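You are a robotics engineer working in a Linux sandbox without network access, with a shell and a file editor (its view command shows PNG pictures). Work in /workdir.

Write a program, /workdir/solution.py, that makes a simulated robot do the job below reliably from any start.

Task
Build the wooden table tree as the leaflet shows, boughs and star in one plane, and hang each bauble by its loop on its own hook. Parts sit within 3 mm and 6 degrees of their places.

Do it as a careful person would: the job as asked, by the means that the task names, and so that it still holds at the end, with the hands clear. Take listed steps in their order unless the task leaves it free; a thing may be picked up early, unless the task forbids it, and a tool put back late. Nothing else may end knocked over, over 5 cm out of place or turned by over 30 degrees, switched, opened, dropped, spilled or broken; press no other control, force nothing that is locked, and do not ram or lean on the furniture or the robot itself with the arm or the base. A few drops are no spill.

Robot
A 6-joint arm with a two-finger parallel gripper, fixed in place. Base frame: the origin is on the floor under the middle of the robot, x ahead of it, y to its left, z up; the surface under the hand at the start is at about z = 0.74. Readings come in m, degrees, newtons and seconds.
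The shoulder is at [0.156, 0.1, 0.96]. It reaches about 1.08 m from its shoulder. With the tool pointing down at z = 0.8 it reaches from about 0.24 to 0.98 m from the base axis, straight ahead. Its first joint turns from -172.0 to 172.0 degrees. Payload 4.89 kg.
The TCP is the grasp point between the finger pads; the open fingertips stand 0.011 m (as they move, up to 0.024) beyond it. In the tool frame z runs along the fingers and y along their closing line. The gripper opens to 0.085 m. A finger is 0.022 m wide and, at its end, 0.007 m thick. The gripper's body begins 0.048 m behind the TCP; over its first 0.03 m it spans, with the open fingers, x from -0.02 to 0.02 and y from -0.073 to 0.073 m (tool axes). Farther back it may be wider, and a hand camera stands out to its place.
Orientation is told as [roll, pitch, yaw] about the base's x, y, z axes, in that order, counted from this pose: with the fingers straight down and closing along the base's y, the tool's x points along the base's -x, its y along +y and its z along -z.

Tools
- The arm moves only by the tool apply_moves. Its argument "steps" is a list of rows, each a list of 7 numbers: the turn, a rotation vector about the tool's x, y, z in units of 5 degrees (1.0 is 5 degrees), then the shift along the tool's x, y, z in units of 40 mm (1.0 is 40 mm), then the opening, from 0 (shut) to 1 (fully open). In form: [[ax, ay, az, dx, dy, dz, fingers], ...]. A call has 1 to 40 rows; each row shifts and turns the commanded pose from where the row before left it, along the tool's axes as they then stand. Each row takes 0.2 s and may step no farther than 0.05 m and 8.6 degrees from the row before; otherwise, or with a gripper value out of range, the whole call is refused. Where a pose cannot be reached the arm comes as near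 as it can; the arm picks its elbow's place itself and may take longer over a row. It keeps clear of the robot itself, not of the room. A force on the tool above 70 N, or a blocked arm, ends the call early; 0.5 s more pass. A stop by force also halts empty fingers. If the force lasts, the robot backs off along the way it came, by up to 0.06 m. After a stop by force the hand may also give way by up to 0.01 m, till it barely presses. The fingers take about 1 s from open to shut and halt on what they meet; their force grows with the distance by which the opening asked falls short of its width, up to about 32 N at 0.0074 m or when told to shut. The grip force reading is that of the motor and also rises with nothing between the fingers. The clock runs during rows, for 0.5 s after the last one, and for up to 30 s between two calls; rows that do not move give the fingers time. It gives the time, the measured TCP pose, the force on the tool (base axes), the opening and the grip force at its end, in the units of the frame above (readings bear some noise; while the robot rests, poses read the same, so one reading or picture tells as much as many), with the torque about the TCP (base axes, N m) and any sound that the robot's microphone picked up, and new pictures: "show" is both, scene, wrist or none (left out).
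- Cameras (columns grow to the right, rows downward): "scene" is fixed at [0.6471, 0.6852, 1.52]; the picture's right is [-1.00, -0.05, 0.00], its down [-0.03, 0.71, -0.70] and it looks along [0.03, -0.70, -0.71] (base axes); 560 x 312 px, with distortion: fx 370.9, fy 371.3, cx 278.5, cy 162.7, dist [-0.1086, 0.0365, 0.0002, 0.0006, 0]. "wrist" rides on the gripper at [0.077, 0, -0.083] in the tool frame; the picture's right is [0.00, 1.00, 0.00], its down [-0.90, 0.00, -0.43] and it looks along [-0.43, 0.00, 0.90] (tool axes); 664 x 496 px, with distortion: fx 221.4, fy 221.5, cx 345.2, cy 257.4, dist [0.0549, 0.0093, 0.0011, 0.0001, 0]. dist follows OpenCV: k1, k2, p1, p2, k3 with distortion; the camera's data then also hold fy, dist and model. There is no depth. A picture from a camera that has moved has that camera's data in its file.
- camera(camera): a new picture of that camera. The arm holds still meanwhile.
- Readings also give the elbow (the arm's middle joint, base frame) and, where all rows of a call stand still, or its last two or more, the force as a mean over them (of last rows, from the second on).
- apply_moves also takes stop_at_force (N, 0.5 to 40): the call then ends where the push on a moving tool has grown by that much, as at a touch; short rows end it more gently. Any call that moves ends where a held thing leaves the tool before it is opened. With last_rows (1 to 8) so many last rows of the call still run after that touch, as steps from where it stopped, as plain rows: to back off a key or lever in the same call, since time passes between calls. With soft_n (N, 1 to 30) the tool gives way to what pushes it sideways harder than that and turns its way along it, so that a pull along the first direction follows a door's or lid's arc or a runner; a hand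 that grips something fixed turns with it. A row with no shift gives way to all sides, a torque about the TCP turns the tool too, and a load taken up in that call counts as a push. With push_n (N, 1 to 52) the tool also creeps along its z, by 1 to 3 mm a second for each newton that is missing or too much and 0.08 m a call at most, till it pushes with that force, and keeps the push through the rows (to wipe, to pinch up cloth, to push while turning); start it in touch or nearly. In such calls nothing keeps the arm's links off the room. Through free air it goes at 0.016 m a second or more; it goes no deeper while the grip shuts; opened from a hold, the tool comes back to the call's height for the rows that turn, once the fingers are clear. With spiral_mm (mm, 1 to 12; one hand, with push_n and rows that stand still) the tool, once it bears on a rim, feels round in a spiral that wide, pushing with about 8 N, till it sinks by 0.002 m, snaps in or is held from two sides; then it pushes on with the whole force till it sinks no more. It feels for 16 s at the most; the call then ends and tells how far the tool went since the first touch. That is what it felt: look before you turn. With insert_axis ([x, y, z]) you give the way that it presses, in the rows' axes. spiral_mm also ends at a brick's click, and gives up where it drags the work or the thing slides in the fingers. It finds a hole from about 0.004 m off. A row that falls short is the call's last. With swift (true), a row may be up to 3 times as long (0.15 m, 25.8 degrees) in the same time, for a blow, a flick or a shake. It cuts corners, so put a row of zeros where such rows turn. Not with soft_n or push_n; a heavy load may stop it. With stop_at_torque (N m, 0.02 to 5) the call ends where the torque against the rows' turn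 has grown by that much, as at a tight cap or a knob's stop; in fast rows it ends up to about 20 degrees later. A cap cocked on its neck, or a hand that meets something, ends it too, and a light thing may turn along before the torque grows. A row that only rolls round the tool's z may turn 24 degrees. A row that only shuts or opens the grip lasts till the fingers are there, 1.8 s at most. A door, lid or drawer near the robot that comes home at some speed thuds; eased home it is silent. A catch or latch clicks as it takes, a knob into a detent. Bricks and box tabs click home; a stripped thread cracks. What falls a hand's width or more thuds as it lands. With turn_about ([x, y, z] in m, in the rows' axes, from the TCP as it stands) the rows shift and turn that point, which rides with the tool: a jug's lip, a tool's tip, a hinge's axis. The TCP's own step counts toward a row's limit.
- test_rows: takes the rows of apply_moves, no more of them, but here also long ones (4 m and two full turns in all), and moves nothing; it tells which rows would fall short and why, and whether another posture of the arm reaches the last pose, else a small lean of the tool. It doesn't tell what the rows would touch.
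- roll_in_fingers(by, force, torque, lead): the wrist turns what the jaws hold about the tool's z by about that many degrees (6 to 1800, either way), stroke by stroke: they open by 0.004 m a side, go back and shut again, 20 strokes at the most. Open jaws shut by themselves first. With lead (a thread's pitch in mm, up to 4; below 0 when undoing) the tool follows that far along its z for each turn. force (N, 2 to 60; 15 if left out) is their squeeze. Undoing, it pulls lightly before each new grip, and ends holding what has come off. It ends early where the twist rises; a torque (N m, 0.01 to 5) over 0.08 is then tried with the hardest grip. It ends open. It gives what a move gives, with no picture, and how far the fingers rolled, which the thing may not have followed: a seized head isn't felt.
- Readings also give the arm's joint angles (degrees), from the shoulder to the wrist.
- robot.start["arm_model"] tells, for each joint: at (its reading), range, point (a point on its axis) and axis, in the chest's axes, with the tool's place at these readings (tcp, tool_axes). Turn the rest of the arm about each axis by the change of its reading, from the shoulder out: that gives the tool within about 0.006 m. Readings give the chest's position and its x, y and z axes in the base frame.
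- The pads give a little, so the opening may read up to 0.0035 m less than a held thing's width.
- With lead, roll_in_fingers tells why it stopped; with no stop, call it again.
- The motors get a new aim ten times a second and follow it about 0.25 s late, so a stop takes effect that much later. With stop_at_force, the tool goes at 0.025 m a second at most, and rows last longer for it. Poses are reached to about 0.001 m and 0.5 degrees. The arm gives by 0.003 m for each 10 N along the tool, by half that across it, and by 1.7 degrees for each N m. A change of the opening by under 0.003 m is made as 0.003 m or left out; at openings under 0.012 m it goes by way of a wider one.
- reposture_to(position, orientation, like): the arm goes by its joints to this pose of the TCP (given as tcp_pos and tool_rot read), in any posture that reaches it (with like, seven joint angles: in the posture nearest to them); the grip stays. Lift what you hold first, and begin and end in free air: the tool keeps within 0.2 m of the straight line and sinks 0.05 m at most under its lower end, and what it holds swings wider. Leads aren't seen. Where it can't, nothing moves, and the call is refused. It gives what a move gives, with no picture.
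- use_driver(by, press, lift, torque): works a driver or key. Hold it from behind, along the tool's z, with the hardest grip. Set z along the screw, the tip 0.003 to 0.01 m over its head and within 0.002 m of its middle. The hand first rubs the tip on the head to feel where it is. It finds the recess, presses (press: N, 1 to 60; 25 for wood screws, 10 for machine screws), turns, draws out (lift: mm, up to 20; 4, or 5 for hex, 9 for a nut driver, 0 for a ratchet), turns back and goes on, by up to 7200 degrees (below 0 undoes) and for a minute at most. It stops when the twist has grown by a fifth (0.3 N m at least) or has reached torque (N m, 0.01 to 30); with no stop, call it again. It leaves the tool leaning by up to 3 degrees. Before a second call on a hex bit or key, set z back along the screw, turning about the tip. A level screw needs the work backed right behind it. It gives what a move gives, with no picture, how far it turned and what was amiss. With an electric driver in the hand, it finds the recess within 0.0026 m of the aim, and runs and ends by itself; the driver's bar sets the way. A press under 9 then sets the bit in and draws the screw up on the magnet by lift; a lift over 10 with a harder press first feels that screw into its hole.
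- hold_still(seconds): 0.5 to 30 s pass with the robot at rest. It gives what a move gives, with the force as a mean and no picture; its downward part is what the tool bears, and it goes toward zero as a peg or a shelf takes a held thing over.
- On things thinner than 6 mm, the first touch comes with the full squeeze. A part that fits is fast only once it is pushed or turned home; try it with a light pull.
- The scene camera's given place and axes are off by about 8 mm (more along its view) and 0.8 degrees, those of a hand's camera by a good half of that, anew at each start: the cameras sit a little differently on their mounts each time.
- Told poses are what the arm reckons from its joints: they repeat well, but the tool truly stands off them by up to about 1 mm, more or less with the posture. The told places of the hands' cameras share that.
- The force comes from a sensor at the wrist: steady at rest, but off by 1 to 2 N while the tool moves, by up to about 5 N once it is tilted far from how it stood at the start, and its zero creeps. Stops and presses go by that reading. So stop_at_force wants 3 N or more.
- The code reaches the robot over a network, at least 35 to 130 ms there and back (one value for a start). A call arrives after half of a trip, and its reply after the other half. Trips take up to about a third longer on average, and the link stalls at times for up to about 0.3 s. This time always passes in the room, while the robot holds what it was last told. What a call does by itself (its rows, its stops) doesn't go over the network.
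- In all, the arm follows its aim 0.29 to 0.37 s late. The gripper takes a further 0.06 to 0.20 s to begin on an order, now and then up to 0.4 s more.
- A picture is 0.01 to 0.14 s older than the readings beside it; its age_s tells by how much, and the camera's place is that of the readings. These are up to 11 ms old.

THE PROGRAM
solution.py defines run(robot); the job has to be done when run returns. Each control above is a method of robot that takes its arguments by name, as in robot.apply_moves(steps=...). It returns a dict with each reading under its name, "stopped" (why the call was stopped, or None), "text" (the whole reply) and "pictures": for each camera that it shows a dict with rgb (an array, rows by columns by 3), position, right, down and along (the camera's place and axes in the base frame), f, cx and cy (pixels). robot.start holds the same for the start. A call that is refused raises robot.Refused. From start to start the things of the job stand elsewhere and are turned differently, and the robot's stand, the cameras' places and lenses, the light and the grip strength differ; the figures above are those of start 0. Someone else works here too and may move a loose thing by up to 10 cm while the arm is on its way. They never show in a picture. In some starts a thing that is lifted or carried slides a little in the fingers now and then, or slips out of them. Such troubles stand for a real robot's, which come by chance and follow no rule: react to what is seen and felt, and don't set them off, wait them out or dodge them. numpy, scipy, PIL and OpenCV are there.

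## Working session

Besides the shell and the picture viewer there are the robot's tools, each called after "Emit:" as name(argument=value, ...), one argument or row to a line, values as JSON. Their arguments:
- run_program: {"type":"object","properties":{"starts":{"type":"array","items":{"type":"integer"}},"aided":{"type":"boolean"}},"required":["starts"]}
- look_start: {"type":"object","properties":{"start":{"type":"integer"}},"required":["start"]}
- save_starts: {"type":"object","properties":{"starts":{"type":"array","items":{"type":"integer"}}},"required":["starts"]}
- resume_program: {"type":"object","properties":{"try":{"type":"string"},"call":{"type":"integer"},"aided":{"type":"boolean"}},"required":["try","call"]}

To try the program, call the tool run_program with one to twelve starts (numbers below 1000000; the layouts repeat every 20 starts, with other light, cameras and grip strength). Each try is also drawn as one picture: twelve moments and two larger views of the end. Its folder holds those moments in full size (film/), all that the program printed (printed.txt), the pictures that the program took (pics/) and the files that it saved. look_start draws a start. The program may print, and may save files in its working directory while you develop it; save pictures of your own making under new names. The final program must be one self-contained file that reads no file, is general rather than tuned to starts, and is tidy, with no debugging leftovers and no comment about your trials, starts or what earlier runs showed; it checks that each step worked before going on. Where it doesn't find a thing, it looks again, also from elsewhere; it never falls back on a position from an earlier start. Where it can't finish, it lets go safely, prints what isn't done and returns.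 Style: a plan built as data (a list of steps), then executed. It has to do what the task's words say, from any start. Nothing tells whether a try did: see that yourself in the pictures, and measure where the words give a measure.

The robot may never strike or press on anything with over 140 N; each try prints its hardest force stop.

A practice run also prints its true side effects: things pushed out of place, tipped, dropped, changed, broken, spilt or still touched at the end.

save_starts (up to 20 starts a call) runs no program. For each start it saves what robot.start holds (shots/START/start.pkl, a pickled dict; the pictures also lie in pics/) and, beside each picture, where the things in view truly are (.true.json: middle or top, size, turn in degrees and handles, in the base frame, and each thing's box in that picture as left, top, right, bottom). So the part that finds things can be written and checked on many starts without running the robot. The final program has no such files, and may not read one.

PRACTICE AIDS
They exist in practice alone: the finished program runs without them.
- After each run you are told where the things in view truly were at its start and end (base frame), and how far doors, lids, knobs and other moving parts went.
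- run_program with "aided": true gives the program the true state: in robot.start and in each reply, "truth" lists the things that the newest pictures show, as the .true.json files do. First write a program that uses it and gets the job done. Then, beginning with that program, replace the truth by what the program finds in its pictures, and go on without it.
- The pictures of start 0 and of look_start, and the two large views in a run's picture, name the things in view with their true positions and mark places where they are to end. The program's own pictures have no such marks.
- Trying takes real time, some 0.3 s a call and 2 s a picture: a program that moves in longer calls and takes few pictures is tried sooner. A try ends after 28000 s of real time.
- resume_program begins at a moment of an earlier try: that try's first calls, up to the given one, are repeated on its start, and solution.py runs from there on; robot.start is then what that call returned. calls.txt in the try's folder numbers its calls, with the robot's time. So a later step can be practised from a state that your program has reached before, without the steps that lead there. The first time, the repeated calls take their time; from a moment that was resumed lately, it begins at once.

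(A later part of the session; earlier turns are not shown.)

```bash
cd /workdir; cat src/e_room.py src/f_arm.py src/h_bench.py
```

```text
# ---------------------------------------------------------------- where the arm can go

SHOULDER = np.array([0.06, 0.0, 0.96])  # on the first joint's axis
UPPER_ARM, FOREARM, SIDE_STEP, WRIST_LINK, HAND_LENGTH = 0.425, 0.392, 0.134, 0.1, 0.242
JOINT_LOW = np.array([-106.5, -90, 11, -63, 22, -171])  # the first keeps the forearm off the stand's mast
JOINT_HIGH = np.array([168, 110, 155, 245, 145, 171])
JOINT_SPARE = np.array([0.5, 2, 3, 3, 3, 8])  # what a plan leaves for corrections
MAST = (20, -13)  # with the first joint above and the second below these, the elbow meets the mast
WRIST_NEAREST = 0.26  # to the first joint's axis
LINK_SIZES = np.array([(62, 62, 260), (52, 60, 52), (52, 52, 70)]) * MM
CLUTTER = 0.11  # how high the things stand that the job has no use for
ROOMY = 0.03  # gaps wider than this are not worked out


def bearing(place):
    return azimuth(place - SHOULDER)


def posture(poses):
    """For each tool pose: the joint angles, and the poses of the forearm and the two wrist housings."""
    x, y, z, place = np.moveaxis(poses[:, :3], 2, 0)
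    wrist = place - HAND_LENGTH * z - SHOULDER
    swing = np.arctan2(wrist[:, 1], wrist[:, 0]) - np.arcsin(np.minimum(SIDE_STEP / norm(wrist[:, :2]), 1))
    out = np.c_[np.cos(swing), np.sin(swing), 0 * swing]
    side = np.cross(Z, out)
    link = unit(np.cross(z, side))
    end = wrist - WRIST_LINK * link - SIDE_STEP * side
    bend = np.arccos(np.clip((norm(end) ** 2 - UPPER_ARM ** 2 - FOREARM ** 2) / (2 * UPPER_ARM * FOREARM), -1, 1))
    lift = (np.arctan2(np.sum(end * out, 1), end[:, 2])
            - np.arctan2(FOREARM * np.sin(bend), UPPER_ARM + FOREARM * np.cos(bend)))
    elbow = UPPER_ARM * (np.sin(lift)[:, None] * out + np.cos(lift)[:, None] * Z)
    joints = np.c_[swing, lift, bend, lift + bend - np.arctan2(-link[:, 2], np.sum(link * out, 1)),
                   np.arccos(np.sum(z * side, 1)), np.arctan2(np.sum(y * link, 1), -np.sum(x * link, 1))]
    links = np.tile(np.eye(4), (len(poses), 3, 1, 1))
    for i, (middle, along) in enumerate((((elbow + end) / 2, unit(end - elbow)),
                                         (end + 0.09 * side, link), (end + SIDE_STEP * side, link))):
        links[:, i, :3] = np.stack([np.cross(side, along), side, along, SHOULDER + middle], 2)
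    return np.degrees(joints), links


def separation(A, a, B, b):
    """A lower bound for the gaps between pairs of boxes with these poses and half sizes."""
    u, v = A[:, :3, :3], B[:, :3, :3]
    rows_u, rows_v = u.swapaxes(1, 2), v.swapaxes(1, 2)
    crossed = np.cross(rows_u[:, :, None], rows_v[:, None]).reshape(-1, 9, 3)
    axes = np.concatenate([rows_u, rows_v, unit(crossed)], 1)
    between_middles = np.abs(axes @ (A - B)[:, :3, 3:])
    return (between_middles - np.abs(axes @ u) @ a[..., None] - np.abs(axes @ v) @ b[..., None]).max((1, 2))


class Room:
    """Tells how near the arm, the hand and its load come to a list of (shape, pose) pairs."""

    def __init__(self, things, spare=0.0):
        self.low, self.high = JOINT_LOW + spare * JOINT_SPARE, JOINT_HIGH - spare * JOINT_SPARE
        self.boxes = np.array([T @ box for shape, T in things for box, _ in shape.bulk])
        self.sizes = np.array([size for shape, _ in things for _, size in shape.bulk])

    def gaps(self, poses, gap, load=None):
        """The narrowest gap at each tool pose; below zero where the arm cannot take it."""
        return self.all_gaps(poses, gap, load).min(1)

    def leeway(self, poses):
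        """What the joints have to spare at each tool pose, counting a degree as a gap of 0.01."""
        joints, _ = posture(poses)
        off_mast = np.maximum(MAST[0] - joints[:, 0], joints[:, 1] - MAST[1])
        angles = np.c_[joints - self.low, self.high - joints, off_mast]
        wrists = norm((poses[:, :3, 3] - HAND_LENGTH * poses[:, :3, 2] - SHOULDER)[:, :2])
        return np.minimum(angles.min(1) * 0.01, wrists - WRIST_NEAREST)

    def all_gaps(self, poses, gap, load):
        """A row for each tool pose: the gap to each box of the things, and last the joints' leeway."""
        poses = np.array(poses)
        _, links = posture(poses)
        bulk = hand_shape(round(gap, 3)).bulk + ([(load[1] @ box, size) for box, size in load[0].bulk] if load else [])
        boxes = np.concatenate([links, poses[:, None] @ np.array([box for box, _ in bulk])], 1)
        sizes = np.r_[LINK_SIZES, [size for _, size in bulk]]
        offsets = np.einsum("pmoi,oij->pmoj", boxes[:, :, None, :3, 3] - self.boxes[:, :3, 3], self.boxes[:, :3, :3])
        rough = norm(np.maximum(np.abs(offsets) - self.sizes, 0)) - norm(sizes)[:, None]
        p, m, o = np.nonzero(rough < ROOMY)
        gaps = np.full((len(poses), len(self.boxes)), ROOMY)
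        np.minimum.at(gaps, (p, o), separation(boxes[p, m], sizes[m], self.boxes[o], self.sizes[o]))
        return np.c_[gaps, self.leeway(poses)]


def line(A, B, stride=0.02, turn=6.0):
    """Poses from A straight to B, turning the way round that the wrist allows."""
    joints, _ = posture(np.array([A, B]))
    swivel = np.diff(joints[:, 0] - joints[:, 5])[0]
    distance, angle = apart(A, B)
    swivel *= angle > 45 or abs(swivel) > 180
    rest = turn_of(upright((0, 0, 0), -swivel) @ B @ inverse(A))
    count = max(1, math.ceil(max(distance / stride, (abs(swivel) + norm(rest)) / turn)))
    shares = np.arange(1, count + 1)[:, None] / count
    poses = np.tile(A, (count, 1, 1))
    turns = Rotation.from_rotvec(shares * swivel * Z, degrees=True) * Rotation.from_rotvec(shares * rest, degrees=True)
    poses[:, :3, :3] = turns.as_matrix() @ A[:3, :3]
    poses[:, :3, 3] += shares * (B - A)[:3, 3]
    return poses


def path(*stops, stride=0.02):
    return np.concatenate([stops[:1]] + [line(A, B, stride) for A, B in zip(stops, stops[1:])])


def backed_off(tool):
    return tool @ pose((0, 0, -0.06))


def waypoints(end):
    """Poses by way of which to get to or from a pose, each with whether it is close to being straight above it."""
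    outward = (end[:3, 3] - SHOULDER) * (1, 1, 0)
    halfway_out = shifted(end, 0.55 * unit(outward) - outward)
    bases = [end, backed_off(end)] + [shifted(end, 0.05 * heading(yaw_of(end) + turn)) for turn in (0, 90, 180, 270)]
    bases += [shifted(end, -0.5 * max(norm(outward) - 0.5, 0.1) * unit(outward))]
    bases += [upright(SHOULDER, turn) @ pose(-SHOULDER) @ halfway_out for turn in (0, -25, 25)]
    return [(shifted(base, (z - base[2, 3]) * Z), norm((base - end)[:2, 3]) < 0.07) for base in bases
            for z in [base[2, 3]] + [z for z in (0.91, 0.96, 1.03, 1.1, 1.17) if z > base[2, 3] + 0.02]]


def route(things, start, goal, gap, load):
    """The stops of a short and roomy way between two tool poses, or None.

    Low down it only rises from the start and sinks to the goal, since not all on the table is known.
    """
    room = Room([(TABLETOP, pose((0, 0, TABLE + CLUTTER)))] + things)
    nodes, columns = [start, goal], [0, 1]
    for column, end in enumerate((start, goal)):
        for node, above in waypoints(end)[1:]:
            nodes.append(node)
            columns.append(column if above else None)
    gaps, places = room.all_gaps(nodes, gap, load), np.array(nodes)[:, :3, 3]
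    gaps[np.not_equal(columns, None), 0] = ROOMY
    usable = np.flatnonzero(np.all(gaps > np.minimum(gaps[:2].min(0), 4 * MM) - MM, 1))

    def tightness(i, j):
        """The detour that it is worth to avoid this leg. It may be close to what its start or goal is close to."""
        poses = line(nodes[i], nodes[j])
        away = np.maximum(norm(poses[:, None, :3, 3] - places[:2]) - 0.06, 0)
        wanted = np.min(gaps[:2] - MM + 0.1 * away[..., None], 1)
        distance, angle = apart(nodes[i], nodes[j])
        low = columns[i] == columns[j] is not None or (distance < 0.12 and angle < 20 and j == 1)
        found, wanted = room.all_gaps(poses, gap, load)[:, int(low):], wanted[:, int(low):]
        if np.any(found < np.minimum(wanted, 4 * MM)):
            return math.inf
        return 30 * max(np.max(np.minimum(wanted, 0.025) - found), 0)

    queue, reached = [(0.0, 0.0, True, [0])], set()
    while queue and gaps[1].min() > 0:
        estimate, length, checked, way = heapq.heappop(queue)
        if way[-1] in reached:
            continue
        if not checked:
            extra = tightness(*way[-2:])
            if extra < math.inf:
                heapq.heappush(queue, (estimate + extra, length + extra, True, way))
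        elif way[-1] == 1:
            return [nodes[i] for i in way[1:]]
        else:
            reached.add(way[-1])
            for i in usable:
                further = length + 0.03 + norm(places[i] - places[way[-1]])
                heapq.heappush(queue, (further + 1.3 * norm(places[i] - places[1]), further, False, way + [i]))
    return None


# ---------------------------------------------------------------- moving

FULLY_OPEN = 0.085
TOUCH = 3.5  # newtons


class Arm:
    """The robot's calls, in terms of poses; view is the hand camera's latest picture."""

    def __init__(self, robot):
        self.robot, self.mount, self.opening = robot, np.eye(4), FULLY_OPEN
        self.read(robot.start)

    def read(self, reply):
        self.reply, self.gap = reply, reply["finger_gap"]
        self.stopped = reply["stopped"] or next((key for key in reply if key.startswith("out of reach")), None)
        self.pose = pose(reply["tcp_pos"])
        turn = Rotation.from_euler("xyz", reply["tool_rot"], degrees=True)
        self.pose[:3, :3] = turn.as_matrix() @ np.diag([-1.0, 1.0, -1.0])
        if "wrist" in reply.get("pictures", {}):
            self.view = View(reply["pictures"]["wrist"], self.mount, self.pose, self.gap)

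    @property
    def opening_now(self):
        """The gap that the fingers have or are about to have."""
        return self.opening or self.gap

    def move(self, *stops, stride=0.04, rest=0, show=None, **options):
        """Goes straight from stop to stop, then rests for some rows; tells whether nothing stopped it."""
        poses = [self.pose]
        for stop in stops:
            poses += [poses[-1]] * (len(poses) > 1) + list(line(poses[-1], stop, stride, turn=8.0))
        poses += [poses[-1]] * rest
        steps = [inverse(A) @ B for A, B in zip(poses, poses[1:])]
        rows = [[*(turn_of(step) / 5).tolist(), *(step[:3, 3] / 0.04).tolist(), self.opening / FULLY_OPEN]
                for step in steps]
        for first in range(0, len(rows), 40):
            if show and first + 40 >= len(rows):
                options["show"] = show
            try:
                self.read(self.robot.apply_moves(steps=rows[first:first + 40], **options))
            except self.robot.Refused as refusal:
                raise Trouble(f"a move was refused: {refusal}") from refusal
            if self.stopped:
                return False
        return True

    def go(self, *stops, **options):
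        """A move through free air."""
        if not self.move(*stops, **options):
            raise Trouble(self.stopped)

    def feel(self, *stops, stride, force=TOUCH, **options):
        """A move that ends at a touch; tells whether it got all the way."""
        if not self.move(*stops, stride=stride, stop_at_force=force, **options) and "force" not in self.stopped:
            raise Trouble(self.stopped)
        return not self.stopped

    def look(self, *stops, stride=0.04):
        self.go(*stops, stride=stride, rest=2, show="wrist")
        return self.view

    def fingers(self, opening):
        self.opening = opening
        self.move(rest=2)


# ---------------------------------------------------------------- what is where

SEEN = 0.62  # the share of a thing's edges that the pictures must bear out
LOOKOUT = 1.15  # a height well above everything on the table
# hand poses for pictures, told from the foot and from the leaflet: ahead, left, z, yaw, lean
FOOT_VIEWS = ((-0.03, -0.14, 1.10, -50, 10), (-0.08, 0, 1.12, 25, 25), (0.03, 0.18, 1.12, -30, 15))
LEAFLET_VIEWS = ((-0.03, 0.13, 1.08, 0, 0), (-0.03, -0.13, 1.08, 0, 0), (-0.03, -0.12, 1.07, 65, 20),
                 (-0.07, 0, 1.07, 0, 30), (-0.03, 0.12, 1.07, -65, 20), (0, 0, 1.09, 100, -10), (0, 0, 1.09, -90, -10))
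SIDES = (-50, 0, 50, -90, 90, 25, -25)  # from where to look at a place, in the order of choice


def is_seen(shape, found):
    return found.support > SEEN - 0.12 * (shape is BAUBLE)


def facing(T, *turns):
    """The sides from which to look at a thing: first those at these angles to its length."""
    return (*(wrap(yaw_of(T) - bearing(T[:3, 3]) + turn, 180) for turn in turns), *SIDES)


class Bench:
    """Keeps track of the things on the table and in the hand, and moves the hand among them."""

    def __init__(self, robot):
        self.arm = Arm(robot)
        self.things = {"table": (TABLETOP, pose((0, 0, TABLE)))}
        self.carriers = collections.defaultdict(lambda: "table")  # what each thing rests on
        self.load = None  # the shape in the hand, with its pose in the tool frame

    def where(self, name):
        return self.things[name][1]

    def note(self, name, T, carrier="table"):
        self.things[name], self.carriers[name] = (KINDS[name].shape, T), carrier

    def put(self, name, T):
        """Notes a new pose for a thing, and takes along what rests on it."""
        change = T @ inverse(self.where(name))
        self.things[name] = (self.things[name][0], T)
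        for other in self.things:
            if self.carriers[other] == name:
                self.put(other, change @ self.where(other))

    def base_of(self, name):
        return name if self.carriers[name] == "table" else self.base_of(self.carriers[name])

    def others(self, *names):
        return [thing for name, thing in self.things.items() if name not in names]

    def is_clear(self, *stops, margin=2 * MM):
        return Room(self.others()).gaps(path(*stops), self.arm.opening_now, self.load).min() > margin

    def way_to(self, goal, margin=0.0):
        if self.is_clear(goal, margin=margin):
            return route(self.others(), self.arm.pose, goal, self.arm.opening_now, self.load)

    def look_from_first(self, goals, margin):
        """A list with the picture from the first of these poses that the arm can get to, if any."""
        stops = next(filter(None, (self.way_to(goal, margin) for goal in goals)), None)
        return [self.arm.look(*stops)] if stops else []

    def clear_way_to(self, goal):
        stops = self.way_to(goal)
        if stops is None:
            raise Trouble("there is no clear way")
        return stops

    def glances(self, middle, *asides):
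        """Goes to a pose and takes pictures from beside it, as far as there is room."""
        stops, views = self.clear_way_to(middle), []
        for aside in asides:
            spots = [middle @ pose(aside * share * Y) for share in (1, 0.7, -1, 0.4)]
            views.append(self.arm.look(*stops, next((spot for spot in spots if self.is_clear(middle, spot)), middle)))
            stops = []
        return views

    def peeks(self, middle, name, point):
        """Pictures from both sides of a pose, from where most of a thing shows round a point on it."""
        shape, T = self.things[name]

        def outlook(tool):
            view, = self.screened([self.arm.view.foreseen(tool, self.arm.opening_now)], name)
            index, _, _, weights = marks_in_sight(view, shape, T)
            detour = max(apart(middle, tool)[0], 0.045)
            return weights @ np.exp(-norm(shape.points[index] - point) / 0.04 - detour / 0.12)

        views = []
        for side in (1, -1):
            spots = [shifted(middle @ pose((0, side * aside, -back)), up * Z)
                     for aside in (0.045, 0.02, 0.075) for back in (0, 0.03) for up in (0, 0.03, 0.06)]
            views += self.look_from_first(sorted(spots, key=outlook, reverse=True), 0.006)
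        return views or self.glances(middle, 0.0)

    def views_from(self, frame, table):
        views = []
        for ahead, left, z, yaw, lean in table:
            goals = [frame @ tool_pose((ahead - back, left, z - frame[2, 3]), yaw, lean) for back in (0, 0.08)]
            views += self.look_from_first(goals, 0.015)
        return views

    def views_round(self, place, distance=0.28, sides=SIDES, count=3):
        """Pictures of a place from the first of these sides that the arm can get to, looking past the load."""
        views, asides = [], (0.12, -0.12) if self.load else (0,)
        for side in sides:
            goals = (tool_pose(place, bearing(place) + side, lean) @ pose((-0.05, aside, -distance - extra))
                     for extra in (0, 0.06, 0.12) for lean in (25, 10, 40) for aside in asides)
            if len(views) < count:
                views += self.look_from_first(goals, 0.02)
        return views

    def screened(self, views, *names):
        """The views with all but the named things in the way."""
        return [view.behind(*self.others(*names), *([(self.load[0], view.tool @ self.load[1])] if self.load else []))
                for view in views]

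    def measure(self, name, views, slack, turns=(0,), height=0.0):
        """Fits a thing to the views near where it is thought to be; tells whether it is there.

        The slack is about a point at some height in the thing.
        """
        shape, T = self.things[name]
        starts, about = [T @ pose(turn=turn * Z) for turn in turns], upright(carry(T, height * Z), yaw_of(T))
        found = best_fit(shape, starts, self.screened(views, name), slack, about=about)
        if is_seen(shape, found):
            self.put(name, found.pose)
        return is_seen(shape, found)

    def follow(self, name):
        """Looks for a thing that has been shifted with all it stands on; tells whether it was found."""
        base = self.base_of(name)
        T, group = self.where(base), [other for other in self.things if self.base_of(other) == base]
        whole = joined([(shape, inverse(T) @ P) for shape, P in map(self.things.get, group) if shape is not BAUBLE])
        views = self.screened(self.views_round(carry(T, whole.points[:, 2].max() / 2 * Z)), *group)
        shifts, about = np.arange(-114, 115, 3), upright(T[:3, 3], yaw_of(T))
        turned = [about @ pose(turn=turn * Z) @ inverse(about) @ T for turn in range(-20, 21, 5)]
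        starts = [T] + scan(whole, turned, views, (shifts, shifts, 0, 0, 0, 0), about, 16)
        found = best_fit(whole, starts, views, (4, 4, 0.5, 0, 0, 4))
        if is_seen(whole, found) and not is_near(T, found.pose, 2 * MM, 1.5):
            self.put(base, found.pose)
        return is_seen(whole, found)

    def find_fallen(self, name, around):
        """Looks for a part that lies loose near a place, and notes it; tells whether it was found."""
        kind, levels = KINDS[name], TABLE + np.array([0, BOARD_HEIGHT, FOOT_HEIGHT])
        length, overview = kind.fallen_patch[0], self.screened(self.views_round(np.r_[around[:2], TABLE]))
        for spot in sightings(kind, overview, levels, around, 0.35)[:3]:
            views = self.screened(self.views_round(spot[:3, 3], 0.08 + length / 2))
            for closer in sightings(kind, views, levels, spot[:3, 3], 0.05 + length / 2)[:1]:
                found = max((fit_fallen(kind, views, shifted(closer, -down * Z)) for down in {0, closer[2, 3] - TABLE}),
                            key=lambda one: one.support)
                lacks_loop = (kind.shape is BAUBLE
                              and not is_seen(BAUBLE, fit(LOOP, found.pose, views, (0, 0, 0, 2, 2, 2), (2, 2))))
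                if found.support > SEEN and not lacks_loop:
                    self.note(name, found.pose)
                    return True
        return False

    def survey(self):
        """Finds the foot, checks the camera's mount on the leaflet's print, and finds the other things."""
        arm = self.arm
        scene, views = View(arm.reply["pictures"]["scene"]), [arm.view]
        arm.opening = 0.05
        arm.move(shifted(arm.pose, (LOOKOUT - arm.pose[2, 3]) * Z))
        for swing in (0, 25, 50, 75, 10, -25, -50, -75):
            yaw = bearing(scene.at_height([scene.middle], TABLE)[0]) + swing
            views += self.views_from(upright(SHOULDER, yaw), [(0.47, 0, LOOKOUT, 0, 10)])
            foot = find(KINDS["foot"], views[-1:], SHOULDER + 0.55 * heading(yaw), 0.45, TABLE, sure=False)
            if foot is not None:
                break
        else:
            raise Trouble("the foot is nowhere to be seen")
        centre = np.r_[foot[:2, 3], TABLE]
        overview = [views[-1]] + self.views_from(upright(centre, bearing(centre)), FOOT_VIEWS)
        views += overview[1:]
        for sides in ((), (-60, 0, 60), (-100, 100, 30)):
            views += self.views_round(centre, 0.36, sides)
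            leaflet = find_leaflet(calibrate(views)[1], centre)
            if leaflet is not None:
                break
        else:
            raise Trouble("the leaflet is nowhere to be seen")
        self.things["leaflet"] = (LEAFLET, leaflet)
        views += self.views_from(leaflet @ pose(turn=90 * Z), LEAFLET_VIEWS)
        arm.mount, points = calibrate(views)
        for view in views:
            view.camera = view.told @ arm.mount
        if (leaflet := find_leaflet(points, centre)) is not None:
            self.things["leaflet"] = (LEAFLET, leaflet)
        for name in ("foot", "trunk", *BOUGH_HALVES, "board"):
            looks = itertools.chain([overview], (self.views_round(centre, 0.32, sides) for sides in (SIDES, SIDES[3:])))
            if not any(self.recognise(name, views, centre) for views in looks):
                raise Trouble(f"the {name} is nowhere to be seen")

    def recognise(self, name, views, around, reach=0.55):
        """Looks through the views for a thing as it is laid out, and notes it with all that comes with it."""
        if name == "board":
            T = find_board(views, around, reach)
        else:
            T = find(KINDS[name], views, around, reach, TABLE + HOLDER_FLOOR * (name == "trunk"), 8)
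        if T is None:
            return False
        if name == "board":
            self.things[name] = (BOARD, T)
            for colour, x, y in PACKING:
                part = "star" if colour == "gold" else f"{colour} bauble {1 + (x > 0)}"
                self.note(part, T @ pose((x, y, BOARD_HEIGHT + (BALL_RADIUS - BALL_SUNK) * (part != "star"))), name)
        elif name == "trunk":
            self.things["holder"] = (HOLDER, shifted(T, -HOLDER_FLOOR * Z))
            self.note(name, T, "holder")
        else:
            self.note(name, T)
        return True
```

```bash
cd /workdir; cat src/a_geometry.py; sed -n 1,201p src/b_shapes.py; cat dev/t76.py; cat dev/t51.py; cat dev/t66.py
```

```text
"""Builds the wooden table tree and hangs its baubles.

Every part is measured with the hand camera just before it is taken, again in the fingers, and once
more after it has been let go. Lengths are in metres and angles in degrees; a pose is a 4 x 4 matrix.
"""
import collections
import contextlib
import copy
import dataclasses
import functools
import heapq
import itertools
import math

import cv2
import numpy as np
from scipy.ndimage import maximum_filter
from scipy.optimize import least_squares
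from scipy.spatial import ConvexHull, cKDTree
from scipy.spatial.transform import Rotation

MM = 0.001
TABLE = 0.74
X, Y, Z = np.eye(3)


class Trouble(Exception):
    """A step did not work out."""


# ---------------------------------------------------------------- poses

def pose(place=(0, 0, 0), turn=(0, 0, 0)):
    """The pose at a place, turned by a rotation vector."""
    T = np.eye(4)
    T[:3, :3] = cv2.Rodrigues(np.radians(np.array(turn, float)))[0]
    T[:3, 3] = place
    return T


def upright(place, yaw):
    return pose(place, (0, 0, yaw))


def tool_pose(place, yaw, lean=0.0):
    """The hand pointing down and leaning ahead along yaw; its camera is behind, looking that way."""
    return upright(place, yaw) @ pose(turn=(0, 180 - lean, 0))


def inverse(T):
    return np.linalg.inv(T)


def carry(T, points):
    return np.asarray(points, float) @ T[:3, :3].T + T[:3, 3]


def shifted(T, by):
    T = T.copy()
    T[:3, 3] += by
    return T


def turn_of(T):
    return Rotation.from_matrix(T[:3, :3]).as_rotvec(degrees=True)


def azimuth(way):
    return math.degrees(math.atan2(way[1], way[0]))


def yaw_of(T):
    return azimuth(T[:3, 0])


def tilt_of(T):
    return math.degrees(math.acos(np.clip(T[2, 2], -1, 1)))


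def heading(yaw):
    return np.array([math.cos(math.radians(yaw)), math.sin(math.radians(yaw)), 0.0])


def wrap(angle, period=360.0):
    return (angle + period / 2) % period - period / 2


def norm(v):
    return np.linalg.norm(v, axis=-1)


def unit(v):
    return v / np.maximum(norm(v), 1e-12)[..., None]


def apart(A, B):
    """Distance and angle between two poses."""
    return norm(A[:3, 3] - B[:3, 3]), norm(turn_of(inverse(A) @ B))


def is_near(A, B, distance, angle):
    return np.all(np.less(apart(A, B), (distance, angle)))


# ---------------------------------------------------------------- the parts' shapes
# A part's origin is the middle of its underside (a bauble's: of its ball), z is up, x is lengthwise.

class Shape:
    """Marks along the edges and wires one can see, convex solids that hide them, and boxes to keep clear of.

    It is put together in mm.
    """

    def __init__(self, ball=0.0):
        self.ball, self.solids, self.bulk = ball, [], []
        self.points, self.tangents = np.zeros((0, 3)), np.zeros((0, 3))
        self.radii, self.lines = np.zeros(0), np.zeros(0, int)

    def solid(self, corners):
        self.solids.append(np.unique(ConvexHull(np.array(corners) * MM).equations.round(7), axis=0))
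        return self

    def block(self, xs, ys, zs, turn=(0, 0, 0)):
        spans = np.array([xs, ys, zs]) * MM
        self.bulk.append((pose(turn=turn) @ pose(spans.mean(1)), np.ptp(spans, axis=1) / 2))
        return self

    def marks(self, points, tangents, radius=0.0):
        self.lines = np.r_[self.lines, np.full(len(points), len(self.points))]
        self.points = np.r_[self.points, points * MM]
        self.tangents = np.r_[self.tangents, unit(tangents)]
        self.radii = np.r_[self.radii, np.full(len(points), radius * MM)]
        return self

    def line(self, *corners, radius=0.0, spacing=2.0):
        for a, b in zip(np.array(corners[:-1], float), np.array(corners[1:], float)):
            count = max(2, round(norm(b - a) / spacing))
            shares = (np.arange(count)[:, None] + 1) / (count + 1)
            self.marks(a + shares * (b - a), np.tile(b - a, (count, 1)), radius)
        return self

    def square(self, width, z, depth=None, spacing=2.0):
        x, y = width / 2, (depth or width) / 2
        return self.line((x, y, z), (-x, y, z), (-x, -y, z), (x, -y, z), (x, y, z), spacing=spacing)

    def box(self, width, depth, low, high, spacing=2.0):
        feet = list(itertools.product((-width / 2, width / 2), (-depth / 2, depth / 2)))
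        for x, y in feet:
            self.line((x, y, low), (x, y, high), spacing=spacing)
        self.square(width, high, depth, spacing).block((-width / 2, width / 2), (-depth / 2, depth / 2), (low, high))
        return self.solid([(x, y, z) for x, y in feet for z in (low, high)])

    def slab(self, outline, pieces, thickness, creases):
        """An outline in x and z, cut from a plank; pieces list the corners of its convex parts."""
        sides = (-thickness / 2, thickness / 2)
        for y in sides:
            self.line(*[(x, y, z) for x, z in outline + outline[:1]])
        for i in creases:
            self.line(*[(outline[i][0], y, outline[i][1]) for y in sides])
        for piece in pieces:
            self.solid([(outline[i][0], y, outline[i][1]) for i in piece for y in sides])
        return self

    def seen_from(self, eye):
        """The shape with marks round the outline of its ball, if it has one."""
        if not self.ball:
            return self
        towards, share = unit(eye), min(self.ball / norm(eye), 0.9)
        ring = circle(1, 40) @ np.linalg.svd(towards[None])[2][1:]
        outline = self.ball / MM * (share * towards + math.sqrt(1 - share ** 2) * ring)
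        return copy.copy(self).marks(outline, np.cross(towards, ring))

    def says(self, index):
        """How much each of these marks has to say; those on one long line mostly repeat each other."""
        return np.bincount(self.lines[index])[self.lines[index]] ** -0.5

    def hides(self, points, eye):
        """Which of these points are out of sight from the eye, all in the shape's own frame."""
        hidden = np.zeros(len(points), bool)
        for planes in self.solids:
            out = points @ planes[:, :3].T + planes[:, 3] + 0.05 * MM
            rate = (eye - points) @ planes[:, :3].T
            cut = -out / np.where(np.abs(rate) < 1e-12, 1e-12, rate)
            enter = np.where(rate < 0, cut, 0).max(1)
            leave = np.where(rate >= 0, cut, 1).min(1)
            hidden |= np.maximum(enter, 0) < np.minimum(leave, 1)
        return hidden


def joined(parts):
    """One shape with the marks and solids of these (shape, pose) pairs."""
    whole = Shape()
    for shape, T in parts:
        whole.lines = np.r_[whole.lines, shape.lines + len(whole.points)]
        whole.points = np.r_[whole.points, carry(T, shape.points)]
        whole.tangents = np.r_[whole.tangents, shape.tangents @ T[:3, :3].T]
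        whole.radii = np.r_[whole.radii, shape.radii]
        whole.solids += [planes @ inverse(T) for planes in shape.solids]
    return whole


def resting(shape, T, level):
    """The pose moved up or down till the shape rests at a level."""
    lowest = min(carry(T, shape.points)[:, 2].min(), T[2, 3] - shape.ball if shape.ball else math.inf)
    return shifted(T, (level - lowest) * Z)


BEVEL = 0.3  # mm by which broken edges make a wooden part look narrower
FOOT_HEIGHT, FOOT_FLOOR = 36 * MM, 6 * MM
TRUNK_STEPS = ((20, 0, 82), (16, 82, 146), (12, 146, 210), (8, 210, 266))  # width, from, to in mm
TRUNK_HEIGHT, HOLDER_HEIGHT, HOLDER_FLOOR = 266 * MM, 30 * MM, 5 * MM
BOUGH_HEIGHT, BOUGH_WIDTH = 34 * MM, 24 * MM
STAR_SPAN, STAR_ARMS = 56.6 * MM, 52.4 * MM  # across the tips of its arms, and how high they are
HOOK = ((0, 7.0), (12.5, 4.0), (23.5, 10.0))  # root, dip and tip in mm: out from the bough's end, and up
BOARD_HEIGHT, BALL_RADIUS, BALL_SUNK = 26 * MM, 14 * MM, 4 * MM
LOOP_HEIGHT, LOOP_RADIUS = 24.8 * MM, 7.5 * MM
PACKING = [(colour, x * MM, y * MM) for colour, y in (("red", -85), ("silver", -29), ("blue", 27)) for x in (-30, 30)]
PACKING += [("gold", 0.0, 92 * MM)]  # what stands where on the board


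def circle(radius, count, first=0.0, last=360.0):
    angles = np.radians(np.linspace(first, last, count, endpoint=False))
    return radius * np.c_[np.cos(angles), np.sin(angles)]


def foot_shape(with_rim):
    shape = Shape().square(20.5, 36.3, spacing=1.5).solid([(x, y, z) for x, y in circle(82, 24) for z in (0, 35.4)])
    for turn in (0, 45, 90, 135):
        shape.block((-85, 85), (-35, 35), (0, 36), (0, 0, turn))
    if with_rim:
        rim = circle(83.4, 90)
        shape.marks(np.c_[rim, np.full(90, 35.5)], np.c_[-rim[:, 1], rim[:, 0], np.zeros(90)])
    return shape


def trunk_shape():
    shape = Shape()
    for width, low, high in TRUNK_STEPS:
        shape.box(width - BEVEL, width - BEVEL, low, high, spacing=2.5)
    return shape.square(20 - BEVEL, 0)


def bough_shape(half, hole):
    right = [(half, 0), (half, 11), (0.6 * half, 15.3), (16, 34)]
    outline = right + [(-x, z) for x, z in right[::-1]]
    shape = Shape().slab(outline, [(0, 1, 2, 5, 6, 7), (2, 3, 4, 5)], 24 - BEVEL, (0, 1, 3, 4, 6, 7))
    for side in (-1, 1):
        shape.line(*[(side * (half + out), 0, up) for out, up in HOOK], radius=1.2)
    for reach, top in ((half, 15), (0.6 * half, 24), (0.3 * half + 8, 34)):
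        shape.block((-reach, reach), (-12, 12), (0, top))
    return shape.block((-half - 25, half + 25), (-1.5, 1.5), (3, 11)).square(hole, 34, spacing=1.5)


def star_shape():
    left = [(-7.5, 53.6), (-28.3, 52.4), (-12.4, 39.3), (-17.4, 19.5), (-8, 25.3), (-8, 0)]
    outline = [(0, 72.7)] + left + [(-x, z) for x, z in left[::-1]]
    pieces = [(12, 0, 1), (1, 2, 3), (10, 11, 12), (3, 4, 5), (8, 9, 10), (5, 6, 7, 8), (1, 3, 5, 8, 10, 12)]
    shape = Shape().slab(outline, pieces, 14, (0, 1, 2, 4, 6, 7, 9, 11, 12))
    return shape.block((-8, 8), (-7, 7), (0, 73)).block((-29, 29), (-7, 7), (19, 54))


def bauble_shape(with_outline):
    """The loop stands in the plane of y and z."""
    loop = circle(LOOP_RADIUS / MM, 30, -55, 245)
    ball = [(x * math.cos(t), y * math.cos(t), 13.8 * math.sin(t))
            for x, y in circle(13.8, 10) for t in np.radians([-80, -50, -17, 17, 50, 80])]
    flat = np.zeros(len(loop))
    shape = Shape(BALL_RADIUS * with_outline).solid(ball)
    shape.block((-13, 13), (-13, 13), (-13, 13)).block((-2, 2), (-8, 8), (13, 33))
    return shape.marks(np.c_[flat, loop] + (0, 0, LOOP_HEIGHT / MM), np.c_[flat, -loop[:, 1], loop[:, 0]], radius=0.7)


def finger_reach(gap):
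    """How far the fingertips stand beyond the TCP at an opening."""
    return (math.sqrt(57.0 ** 2 - (gap / MM / 2 - 5) ** 2) - 32) * MM


@functools.cache
def hand_shape(gap):
    """The gripper with its camera in the tool frame, a little stouter than it is."""
    shape, pad, tip = Shape(), gap / MM / 2, finger_reach(gap) / MM
    for side in (-1, 1):
        shape.solid([(x, side * y, z) for x in (-12, 12) for y, z in
                     ((pad - 0.5, tip + 1), (pad + 9, tip + 1), (pad + 14, tip - 38), (pad - 0.5, tip - 38))])
        shape.solid([(x, side * y, z) for x in (-20, 20) for y, z in
                     ((pad - 0.5, tip - 38), (pad + 34, tip - 44), (75, -80), (5, -80))])
        for half, thick, span in ((11, 9, (tip - 19, tip)), (11, 15, (tip - 40, tip - 19)), (20, 34, (-80, tip - 40))):
            shape.block((-half, half), (side * pad, side * (pad + thick)), span)
    shape.solid(list(itertools.product((-21, 21), (-40, 40), (-80, -56))))
    shape.solid(list(itertools.product((-38, 38), (-45, 45), (-150, -72))))
    shape.block((-21, 21), (-60, 60), (-95, -48)).block((-42, 42), (-45, 45), (-310, -73))
    return shape.block((-62, 0), (-21, 21), (-129, -73)).block((0, 103), (-22, 22), (-120, -73))


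FOOT, FOOT_HOLE = foot_shape(True), foot_shape(False)
BAUBLE, LOOP, BALL = bauble_shape(True), bauble_shape(False), Shape(BALL_RADIUS)
TRUNK, STAR = trunk_shape(), star_shape()
HOLDER = Shape().box(80, 80, 0, 30, spacing=4)
BOARD = Shape().box(116, 250, 0, 26, spacing=6)
TABLETOP = Shape().block((-2000, 2000), (-2000, 2000), (-100, 0))
LEAFLET_LEAN = 30  # it leans back along its y from its front edge, with the wall behind it
LEAFLET = (Shape().block((-225, 225), (-8, 40), (0, 316), (-LEAFLET_LEAN, 0, 0))
           .block((-225, 225), (0, 200), (0, 20)).block((-1000, 1000), (215, 400), (0, 1500))
           .solid([(x, y, z) for x in (-225, 225) for y, z in ((-5, 0), (155, 280), (200, 0))]))
exec(open('/workdir/dev/t16.py').read().split("if __name__")[0])
# for each layout/plane/red hook: which (yaw offset, lean) grips allow an upright release; and also after a slide of 8 mm
for n in map(int,sys.argv[1:]):
  for plane in (0,90):
    W=world(n)
    for s in PLAN:
        k=KINDS[s.part]
        if s.part.startswith('red'):
            c,A=attitudes(s); keep=c<1e-6; orig=attitudes; attitudes=lambda s:(c[keep],A[keep]); ok={}
            for g in grips(k,W[s.part][1]):
                y=round(wrap(yaw_of(g.tool),180)); l=lean(g.tool)
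                if abs(y)<=60 and best_way(s,W,[g]):
                    W2={a:b for a,b in W.items() if a!=s.part}
                    ok[y,l]=max(ok.get((y,l),0),1+all(best_way(s,W2,[Grip(0,pose(turn=r*X)@g.tool@pose(d*Z),g.width)]) is not None for d,r in((.008,0),(0,6),(0,-6))))
            attitudes=orig
            print(n,plane,s.part,' '.join(f"{y}:"+''.join(' .#'[ok.get((y,l),0)] for l in range(10,56,5))+'|' for y in range(-60,61,10) if any(a==y for a,_ in ok)),flush=True)
        W[s.part]=(k.shape,W[s.onto][1]@upright(s.place,plane if s.part=='trunk' else 0))
exec(open('/workdir/dev/t16.py').read().split("if __name__")[0])
for n in range(int(sys.argv[1]),20,2):
    best=None; t0=time.time()
    for plane in (0,90):
        W=world(n); out=f'{n:2d} {plane:2d} '; tot=0
        for s in PLAN:
            k=KINDS[s.part]; w=best_way(s,W,grips(k,W[s.part][1])); tot+=100 if w is None else w[0]**2
            if w is None: out+=' -- '
            elif s.action=='hang':
                y,r,p=Rotation.from_matrix(w[2][:3,:3]).as_euler('ZXY',degrees=True)
                out+=f' {w[0]:.1f}'+(f'(g{wrap(yaw_of(w[1].tool),180):.0f} l{lean(w[1].tool)} y{wrap(y,180):.0f} r{r:.0f} p{p:.0f})' if w[0]>.4 else '')
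            W[s.part]=(k.shape,W[s.onto][1]@upright(s.place,plane if s.part=='trunk' else 0))
        if best is None or tot<best[0]: best=(tot,out)
    print(best[1],f'{time.time()-t0:.0f}s',flush=True)
exec(open('/workdir/dev/tools.py').read())
import re
R=[]
for run in sorted(os.path.basename(p) for p in glob.glob('/workdir/runs/0*_start*') if os.path.basename(p)[:3] in sys.argv[1:]):
    L=pickle.load(open(f'/workdir/runs/{run}/log.pkl','rb')); tr=open(f'/workdir/runs/{run}/trace.txt').read()
    for m in re.finditer(r'== let_go (\w+) bauble (\d) after #(\d+)',tr):
        n=int(m[3]); w=[x for x in re.finditer(r'way hang .* cost (\S+) lean (\S+) .* att \[(.*?)\]',tr[:m.start()])][-1]
        A=pose(turn=[float(x) for x in w[3].split()]); A=A if A[0,0]>0 else pose(turn=180*Z)@A
        e=Rotation.from_matrix(A[:3,:3]).as_euler('ZXY',degrees=True)
        p=np.array(L[n]['tcp_pos']); key={'red':'long','silver':'medium','blue':'short'}[m[1]]
        def st(r):
            b=[t for t in r.get('truth',[]) if 'looped' in t['name'] and norm(np.array(t['centre'])-p)<.03]; return b[0] if b else None
        by=[t['yaw'] for r in L[n:] for t in r.get('truth',[]) if key+' fir' in t['name']]
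        before=next((st(r) for r in L[n::-1] if r.get('pictures')),None); after=[st(r) for r in L[n+1:] if r.get('pictures') and st(r)]
        if not(by and after and before): continue
        R.append((run,m[1],m[2],float(w[1]),e.round(0),wrap(before['yaw']-by[0],180),before['tilt'],wrap(after[0]['yaw']-by[0],180),wrap(after[-1]['yaw']-by[-1],180),after[-1]['tilt']))
print(len(R),'twist pct',np.percentile([abs(r[8]) for r in R],(50,75,90,95,100)),'tilt',np.percentile([r[9] for r in R],(50,90,100)))
for r in R:
    if abs(r[8])>5 or r[9]>5: print(r)
for roll in (0,8,16,24,32):
    S=[r for r in R if abs(abs(r[4][1])-roll)<1]
    if S: print('roll',roll,len(S),'rms twist',np.sqrt(np.mean([r[8]**2 for r in S])).round(1))
pickle.dump(R,open('/tmp/tw.pkl','wb'))
```

```bash
cd /workdir; cat dev/t16.py | head -50; (python dev/t51.py 0 > /tmp/t51_0.txt &  python dev/t51.py 1 > /tmp/t51_1.txt; wait); sort -n /tmp/t51_0.txt /tmp/t51_1.txt
```

```text
exec(open('/workdir/dev/tools.py').read())
import time
def world(n):
    ts=truths(n); g=lambda name,z,i=0:upright((*true_of(ts,name)[i]['centre'][:2],z),true_of(ts,name)[i]['yaw'])
    W={'table':(TABLETOP,pose((0,0,TABLE))),'leaflet':(LEAFLET,g('leaflet',TABLE)@pose((0,-.0997,0))),'foot':(FOOT,g('foot',TABLE)),'board':(BOARD,g('board',TABLE)),'holder':(HOLDER,g('stepped',TABLE)),'trunk':(TRUNK,g('stepped',.745)),'star':(STAR,g('star',.766))}
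    for b in BOUGH_HALVES: W[b]=(KINDS[b].shape,g(b.split()[0],TABLE))
    for c in BAUBLE_BOUGHS:
        for i in (0,1): W[f'{c} bauble {i+1}']=(BAUBLE,g('looped '+c,.776,i))
    return W
def lean(G): return round(180-tilt_of(G))
if __name__=='__main__':
  for n in range(int(sys.argv[1]),20,2):
    best=None
    for plane in (0,90):
        W=world(n); out=f'{n:2d} {plane:2d} '; t0=time.time(); tot=0
        for s in PLAN:
            k=KINDS[s.part]; w=best_way(s,W,grips(k,W[s.part][1])); tot+=100 if w is None else w[0]**2
            out+=(' --      ' if w is None else f'{w[0]:4.1f}({lean(w[1].tool)}'+(f',{-w[1].tool[0,3]*1000:.0f})' if 'bough' in s.part else ')'))
            W[s.part]=(k.shape,W[s.onto][1]@upright(s.place,plane if s.part=='trunk' else 0))
        out+=f' {time.time()-t0:.1f}s'
        if best is None or tot<best[0]: best=(tot,out)
    print(best[1])
 0 90  0.2 0.2 0.2 0.2 0.2 0.2 4s
 1  0  0.9(g0 l20 y0 r8 p0) 0.4(g0 l30 y0 r-8 p0) 0.4(g-0 l30 y0 r-8 p0) 0.2 0.4(g-0 l30 y0 r-8 p0) 0.2 4s
 2  0  0.8(g-0 l20 y0 r8 p0) 0.2 0.2 0.2 0.2 0.2 4s
 3 90  0.2 1.9(g0 l25 y-7 r16 p-10) 0.2 0.5(g0 l25 y0 r-8 p0) 0.2 0.3 15s
 4 90  0.2 0.2 0.2 0.2 0.2 0.2 11s
 5  0  0.6(g0 l20 y0 r0 p0) 0.3 0.3 0.3 0.2 0.3 3s
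 6 90  0.6(g0 l25 y0 r-8 p0) 0.3 0.5(g-0 l30 y0 r8 p0) 0.2 0.5(g-0 l30 y0 r8 p0) 0.2 3s
 7 90  0.4(g-0 l30 y0 r-8 p0) 0.2 0.4(g-0 l30 y0 r-8 p0) 0.2 0.2 0.2 6s
 8  0  0.2 1.9(g20 l40 y0 r8 p0) 0.2 0.3 0.2 0.2 21s
 9 90  2.6(g30 l45 y0 r8 p0) 0.2 0.3 0.2 0.3 0.2 23s
10 90  1.2(g-10 l35 y0 r-8 p0) 0.7(g-0 l30 y0 r0 p10) 0.3 0.2 0.3 0.2 8s
11 90  0.8(g0 l20 y0 r8 p0) 0.2 0.2 0.2 0.2 0.2 6s
12 90  0.3 0.2 0.3 0.2 0.3 0.2 4s
13  0  0.5(g0 l25 y0 r8 p0) 0.2 0.2 0.2 1.7(g20 l40 y0 r0 p0) 0.2 6s
14  0  0.2 0.2 0.2 0.2 0.2 0.2 19s
15 90  0.5(g-0 l30 y0 r-8 p0) 0.2 0.5(g-0 l30 y0 r-8 p0) 0.2 0.2 0.2 6s
16 90  0.2 1.1(g10 l40 y0 r0 p0) 0.2 0.2 0.2 0.2 19s
17  0  0.2 0.2 0.2 0.2 0.3 0.3 12s
18 90  0.8(g-0 l30 y0 r0 p10) 0.2 0.5(g-0 l30 y0 r8 p0) 0.2 0.3 0.2 27s
19  0  0.6(g0 l35 y0 r0 p0) 0.2 0.5(g0 l25 y0 r8 p0) 0.2 0.3 0.2 40s
```

```bash
cd /workdir; cat src/c_vision.py; cat dev/db.sh; ls dev | tr '\n' ' '
```

```text
# ---------------------------------------------------------------- pictures, and fitting shapes to them

GAMMA = 2.2


class View:
    """A picture with its camera; mount is the correction to the camera's told pose."""

    def __init__(self, picture, mount=None, tool=None, gap=None):
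        self.image = picture["rgb"].astype(np.float32)
        self.light = (self.image / 255) ** GAMMA
        self.size = np.array(self.image.shape[1::-1])
        u, _, vt = np.linalg.svd(np.array([picture[axis] for axis in ("right", "down", "along")], float).T)
        self.told = pose(picture["position"])
        self.told[:3, :3] = u @ vt
        self.camera = self.told if mount is None else self.told @ mount
        self.focal = np.array([picture["f"], picture.get("fy", picture["f"])], float)
        self.middle = np.array([picture["cx"], picture["cy"]], float)
        self.lens = np.array(picture.get("dist", np.zeros(5)), float)
        self.tool = tool
        self.blockers = [] if tool is None else [(hand_shape(round(gap, 3)), tool)]

    @property
    def eye(self):
        return self.camera[:3, 3]

    def edges(self):
        """For each pixel the squared colour slopes, from which the slope in any direction follows."""
        down, right = np.gradient(cv2.GaussianBlur(self.image, (0, 0), 0.7), axis=(0, 1))
        squares = np.dstack([(right * right).sum(2), (right * down).sum(2), (down * down).sum(2)])
        return cv2.GaussianBlur(squares, (0, 0), 0.8)

    def behind(self, *blockers):
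        """This view with more (shape, pose) pairs in the way."""
        view = copy.copy(self)
        view.blockers = self.blockers + list(blockers)
        return view

    def from_tool(self):
        """This view in the tool frame."""
        view, back = copy.copy(self), inverse(self.tool)
        view.camera, view.blockers = back @ self.camera, [(shape, back @ T) for shape, T in self.blockers]
        return view

    def foreseen(self, tool, gap):
        """A view that tells what would be in sight with the hand at another pose and opening."""
        view = copy.copy(self)
        view.camera, view.tool = tool @ inverse(self.tool) @ self.camera, tool
        view.blockers = [(hand_shape(round(gap, 3)), tool)]
        return view

    def project(self, points):
        q = (np.asarray(points, float) - self.eye) @ self.camera[:3, :3]
        x, y = np.moveaxis(np.clip(q[..., :2] / np.maximum(q[..., 2:], 1e-6), -2, 2), -1, 0)
        k1, k2, p1, p2, k3 = self.lens
        r = x * x + y * y
        gain = 1 + r * (k1 + r * (k2 + r * k3))
        bent = [x * gain + 2 * p1 * x * y + p2 * (r + 2 * x * x), y * gain + p1 * (r + 2 * y * y) + 2 * p2 * x * y]
        return np.stack(bent, -1) * self.focal + self.middle

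    def rays(self, pixels):
        matrix = np.array([[self.focal[0], 0, self.middle[0]], [0, self.focal[1], self.middle[1]], [0, 0, 1]])
        flat = cv2.undistortPointsIter(np.asarray(pixels, float).reshape(-1, 1, 2), matrix, self.lens,
                                       None, None, (3, 30, 1e-7)).reshape(-1, 2)
        return unit(np.c_[flat, np.ones(len(flat))] @ self.camera[:3, :3].T)

    def at_height(self, pixels, z):
        rays = self.rays(pixels)
        return self.eye + rays * ((z - self.eye[2]) / np.minimum(rays[:, 2], -1e-3))[:, None]

    def frames(self, points, border=4):
        pixels = self.project(points)
        ahead = (np.asarray(points) - self.eye) @ self.camera[:3, 2] > 0.01
        return ahead & np.all((pixels >= border) & (pixels <= self.size - 1 - border), -1)

    def sees(self, points, border=4):
        seen = self.frames(points, border)
        for shape, T in self.blockers:
            back = inverse(T)
            seen[seen] = ~shape.hides(carry(back, points[seen]), carry(back, self.eye))
        return seen

    def colours(self, pixels, image=None, how=cv2.INTER_CUBIC):
        """The colours at an array of pixels, rows by columns by 2."""
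        grid = np.clip(pixels, -10, 5000).astype(np.float32)
        return cv2.remap(self.image if image is None else image, grid[..., 0], grid[..., 1], how,
                         borderMode=cv2.BORDER_REPLICATE)


def marks_in_sight(view, shape, T):
    """The shape's marks that the view shows clear of each other: indices, pixels, normals and weights."""
    points = carry(T, shape.points)
    index = np.flatnonzero(view.sees(points) & ~shape.hides(shape.points, carry(inverse(T), view.eye)))
    pixels = view.project(points[index])
    along = view.project(points[index] + shape.tangents[index] @ T[:3, :3].T * MM) - pixels
    normals = unit(along[:, ::-1] * (1, -1))
    keep = norm(along) > 0.15
    if len(index) > 1:
        i, j = cKDTree(pixels).query_pairs(5.0, output_type="ndarray").T
        gap = np.abs(np.sum((pixels[i] - pixels[j]) * normals[i], 1))
        crowded = ((shape.lines[index[i]] != shape.lines[index[j]]) & (gap > 0.6) & (gap < 2.6)
                   & (np.abs(np.sum(normals[i] * normals[j], 1)) > 0.9))
        keep[i[crowded]] = keep[j[crowded]] = False
    return index[keep], pixels[keep], normals[keep], np.minimum(norm(along)[keep], 1.0)


def contrast(view, image, pixels, normals, widths, offsets):
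    """At these offsets across each mark: the size of the colour step, or how a wire of that half width stands out."""
    spots = pixels[:, None] + offsets[..., None] * normals[:, None]
    along = normals[:, None, ::-1] * (1, -1)

    def band(across):
        centre = spots + across[:, None, None] * normals[:, None]
        return sum(view.colours(centre + k * along, image) for k in (-1, 0, 1)) / 3

    wire = widths > 0
    half = np.where(wire, widths + 1.3, 0.6)
    left, right = band(-half), band(half)
    size = norm(right - left)
    if wire.any():
        core = (band(widths * 0.5) + band(-widths * 0.5)) / 2
        size[wire] = np.sqrt(np.maximum(np.sum((core - left) * (core - right), 2), 0))[wire]
    return size


def find_edges(view, pixels, normals, widths, reach):
    """The offset and strength of the likeliest edge near each mark.

    It is placed in linear light, because there the lens's blur does not shift it to the dark side.
    """
    offsets = np.arange(-reach - 0.5, reach + 0.51, 0.5)
    size = contrast(view, view.image, pixels, normals, widths, offsets[None])
    middle = size[:, 1:-1]
    peaks = (middle >= size[:, :-2]) & (middle >= size[:, 2:])
    merit = peaks * np.sqrt(middle) * np.exp(-0.5 * (offsets[1:-1] / reach) ** 2)
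    rows, best = np.arange(len(pixels)), merit.argmax(1) + 1
    near = offsets[best, None] + np.arange(-3, 4) * 0.5
    linear = contrast(view, view.light, pixels, normals, widths, near)
    top = linear[:, 1:-1].argmax(1) + 1
    a, b, c = (linear[rows, top + k] for k in (-1, 0, 1))
    fine = np.clip(0.5 * (a - c) / np.minimum(a - 2 * b + c, -1e-9), -1, 1)
    return near[rows, top] + 0.5 * fine, np.where(merit.max(1) > 0, size[rows, best], 0)


@dataclasses.dataclass
class Fit:
    """A fitted pose, and the share of marks that the pictures bear out."""
    pose: np.ndarray
    support: float = 0.0


def matches(view, shape, T, reach):
    """Marks of the shape, where the view shows them, the normals there, weights, and whether each is distinct."""
    shape = shape.seen_from(carry(inverse(T), view.eye))
    index, pixels, normals, weights = marks_in_sight(view, shape, T)
    if len(index) == 0:
        return None
    widths = shape.radii[index] * view.focal[0] / norm(carry(T, shape.points[index]) - view.eye)
    offsets, strength = find_edges(view, pixels, normals, widths, reach)
    trust = weights * strength ** 2 / (strength ** 2 + 12.0 ** 2) * np.where(widths > 0, 0.3, 1.0)
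    return (shape.points[index], pixels + offsets[:, None] * normals, normals, trust,
            weights * shape.says(index), strength > 5)


def fit(shape, T, views, slack, reaches=(6, 4, 3, 2, 2), about=None):
    """Moves a pose till the shape's marks lie on the pictures' edges.

    slack tells how far it may be off: mm along and degrees about the axes of a frame, by default the shape's own.
    """
    slack = np.array(slack, float)
    free = np.flatnonzero(slack)
    frame = T if about is None else about
    local = inverse(frame) @ T

    def moved(x):
        step = np.zeros(6)
        step[free] = x
        return frame @ pose(step[:3] * MM, step[3:]) @ local

    def misses(x):
        now = moved(x)
        return np.concatenate([np.sum((view.project(carry(now, m[0])) - m[1]) * m[2], 1) for view, m in found])

    x = np.zeros(len(free))
    for reach in reaches:
        found = [(view, m) for view in views if (m := matches(view, shape, moved(x), reach))]
        if sum(len(m[0]) for _, m in found) < 8:
            return Fit(T)
        trust, weights, distinct = (np.concatenate([m[k] for _, m in found]) for k in (3, 4, 5))
        miss = misses(x)
        slopes = np.stack([(misses(x + 0.01 * e) - miss) / 0.01 for e in np.eye(len(free))], 1)
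        step = np.zeros(len(free))
        for scale in np.geomspace(reach * 0.6, reach * 0.25, 6):
            weight = trust / (1 + ((miss + slopes @ step) / scale) ** 2) ** 2
            stiffness = slopes.T @ (slopes * weight[:, None]) + np.diag(slack[free] ** -2.0)
            step = -np.linalg.solve(stiffness, slopes.T @ (weight * miss) + x / slack[free] ** 2)
        x = x + step
    return Fit(moved(x), np.average(distinct & (np.abs(misses(x)) < 0.8), weights=weights))


def best_fit(shape, starts, *arguments, merit=lambda found: found.support, **options):
    return max((fit(shape, T, *arguments, **options) for T in starts), key=merit)


def scan(shape, starts, views, spans, about=None, count=8):
    """From grids of poses round the starts, those where the marks lie best on edges; spans is ordered like a slack."""
    grid = np.stack(np.meshgrid(*(np.atleast_1d(span) for span in spans), indexing="ij"), -1)
    steps = np.tile(np.eye(4), (grid[..., 0].size, 1, 1))
    steps[:, :3, :3] = Rotation.from_rotvec(grid.reshape(-1, 6)[:, 3:], degrees=True).as_matrix()
    steps[:, :3, 3] = grid.reshape(-1, 6)[:, :3] * MM
    peaks = []
    for T in starts:
        frame = T if about is None else about
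        poses, scores = frame @ steps @ inverse(frame) @ T, np.zeros(len(steps))
        for view in views:
            outline = shape.seen_from(carry(inverse(T), view.eye))
            index, _, normals, weights = (column[::2] for column in marks_in_sight(view, outline, T))
            if len(index):
                points = (poses[:, :3, :3] @ outline.points[index].T + poses[:, :3, 3:]).swapaxes(1, 2)
                tensor = view.colours(view.project(points), view.edges, cv2.INTER_LINEAR)
                x, y = normals.T
                slope = np.sqrt(np.abs(np.sum(tensor * np.c_[x * x, 2 * x * y, y * y], 2)))
                scores += (slope / (slope + 5) - 0.35) @ (weights * outline.says(index))
        tops = scores >= maximum_filter(scores.reshape(grid.shape[:-1]), 3).ravel()
        peaks += zip(scores[tops], poses[tops])
    return [T for _, T in heapq.nlargest(count, peaks, key=lambda peak: peak[0])]
#!/bin/bash
cd /workdir; cat src/*.py dev/harness.py > solution.py
base.py cal0.py db.sh di.sh e1.py e2.py ed.py eq.py eye0.npy harness.py inject.py inject2.py lay.py meas0.py meas1.py mont.py mounts.pkl noway.py ph.py replay.py show.py sup.py t1.py t10.py t11.py t12.py t13.py t14.py t15.py t16.py t17.py t18.py t19.py t2.py t20.py t21.py t22.py t23.py t24.py t25.py t26.py t27.py t28.py t29.py t3.py t30.py t31.py t32.py t33.py t34.py t35.py t36.py t37.py t38.py t39.py t4.py t40.py t41.py t42.py t43.py t44.py t45.py t46.py t47.py t48.py t49.py t5.py t50.py t51.py t52.py t53.py t54.py t55.py t56.py t57.py t58.py t59.py t6.py t60.py t61.py t62.py t63.py t64.py t65.py t66.py t67.py t68.py t69.py t7.py t70.py t71.py t72.py t73.py t74.py t75.py t76.py t8.py t9.py tools.py tr.sh v1_solution.py vis0.py x1.py x2.py x3.py x4.py x5.py x6.py x7.py x8.py x9.py x_common.py xb.sh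 
```

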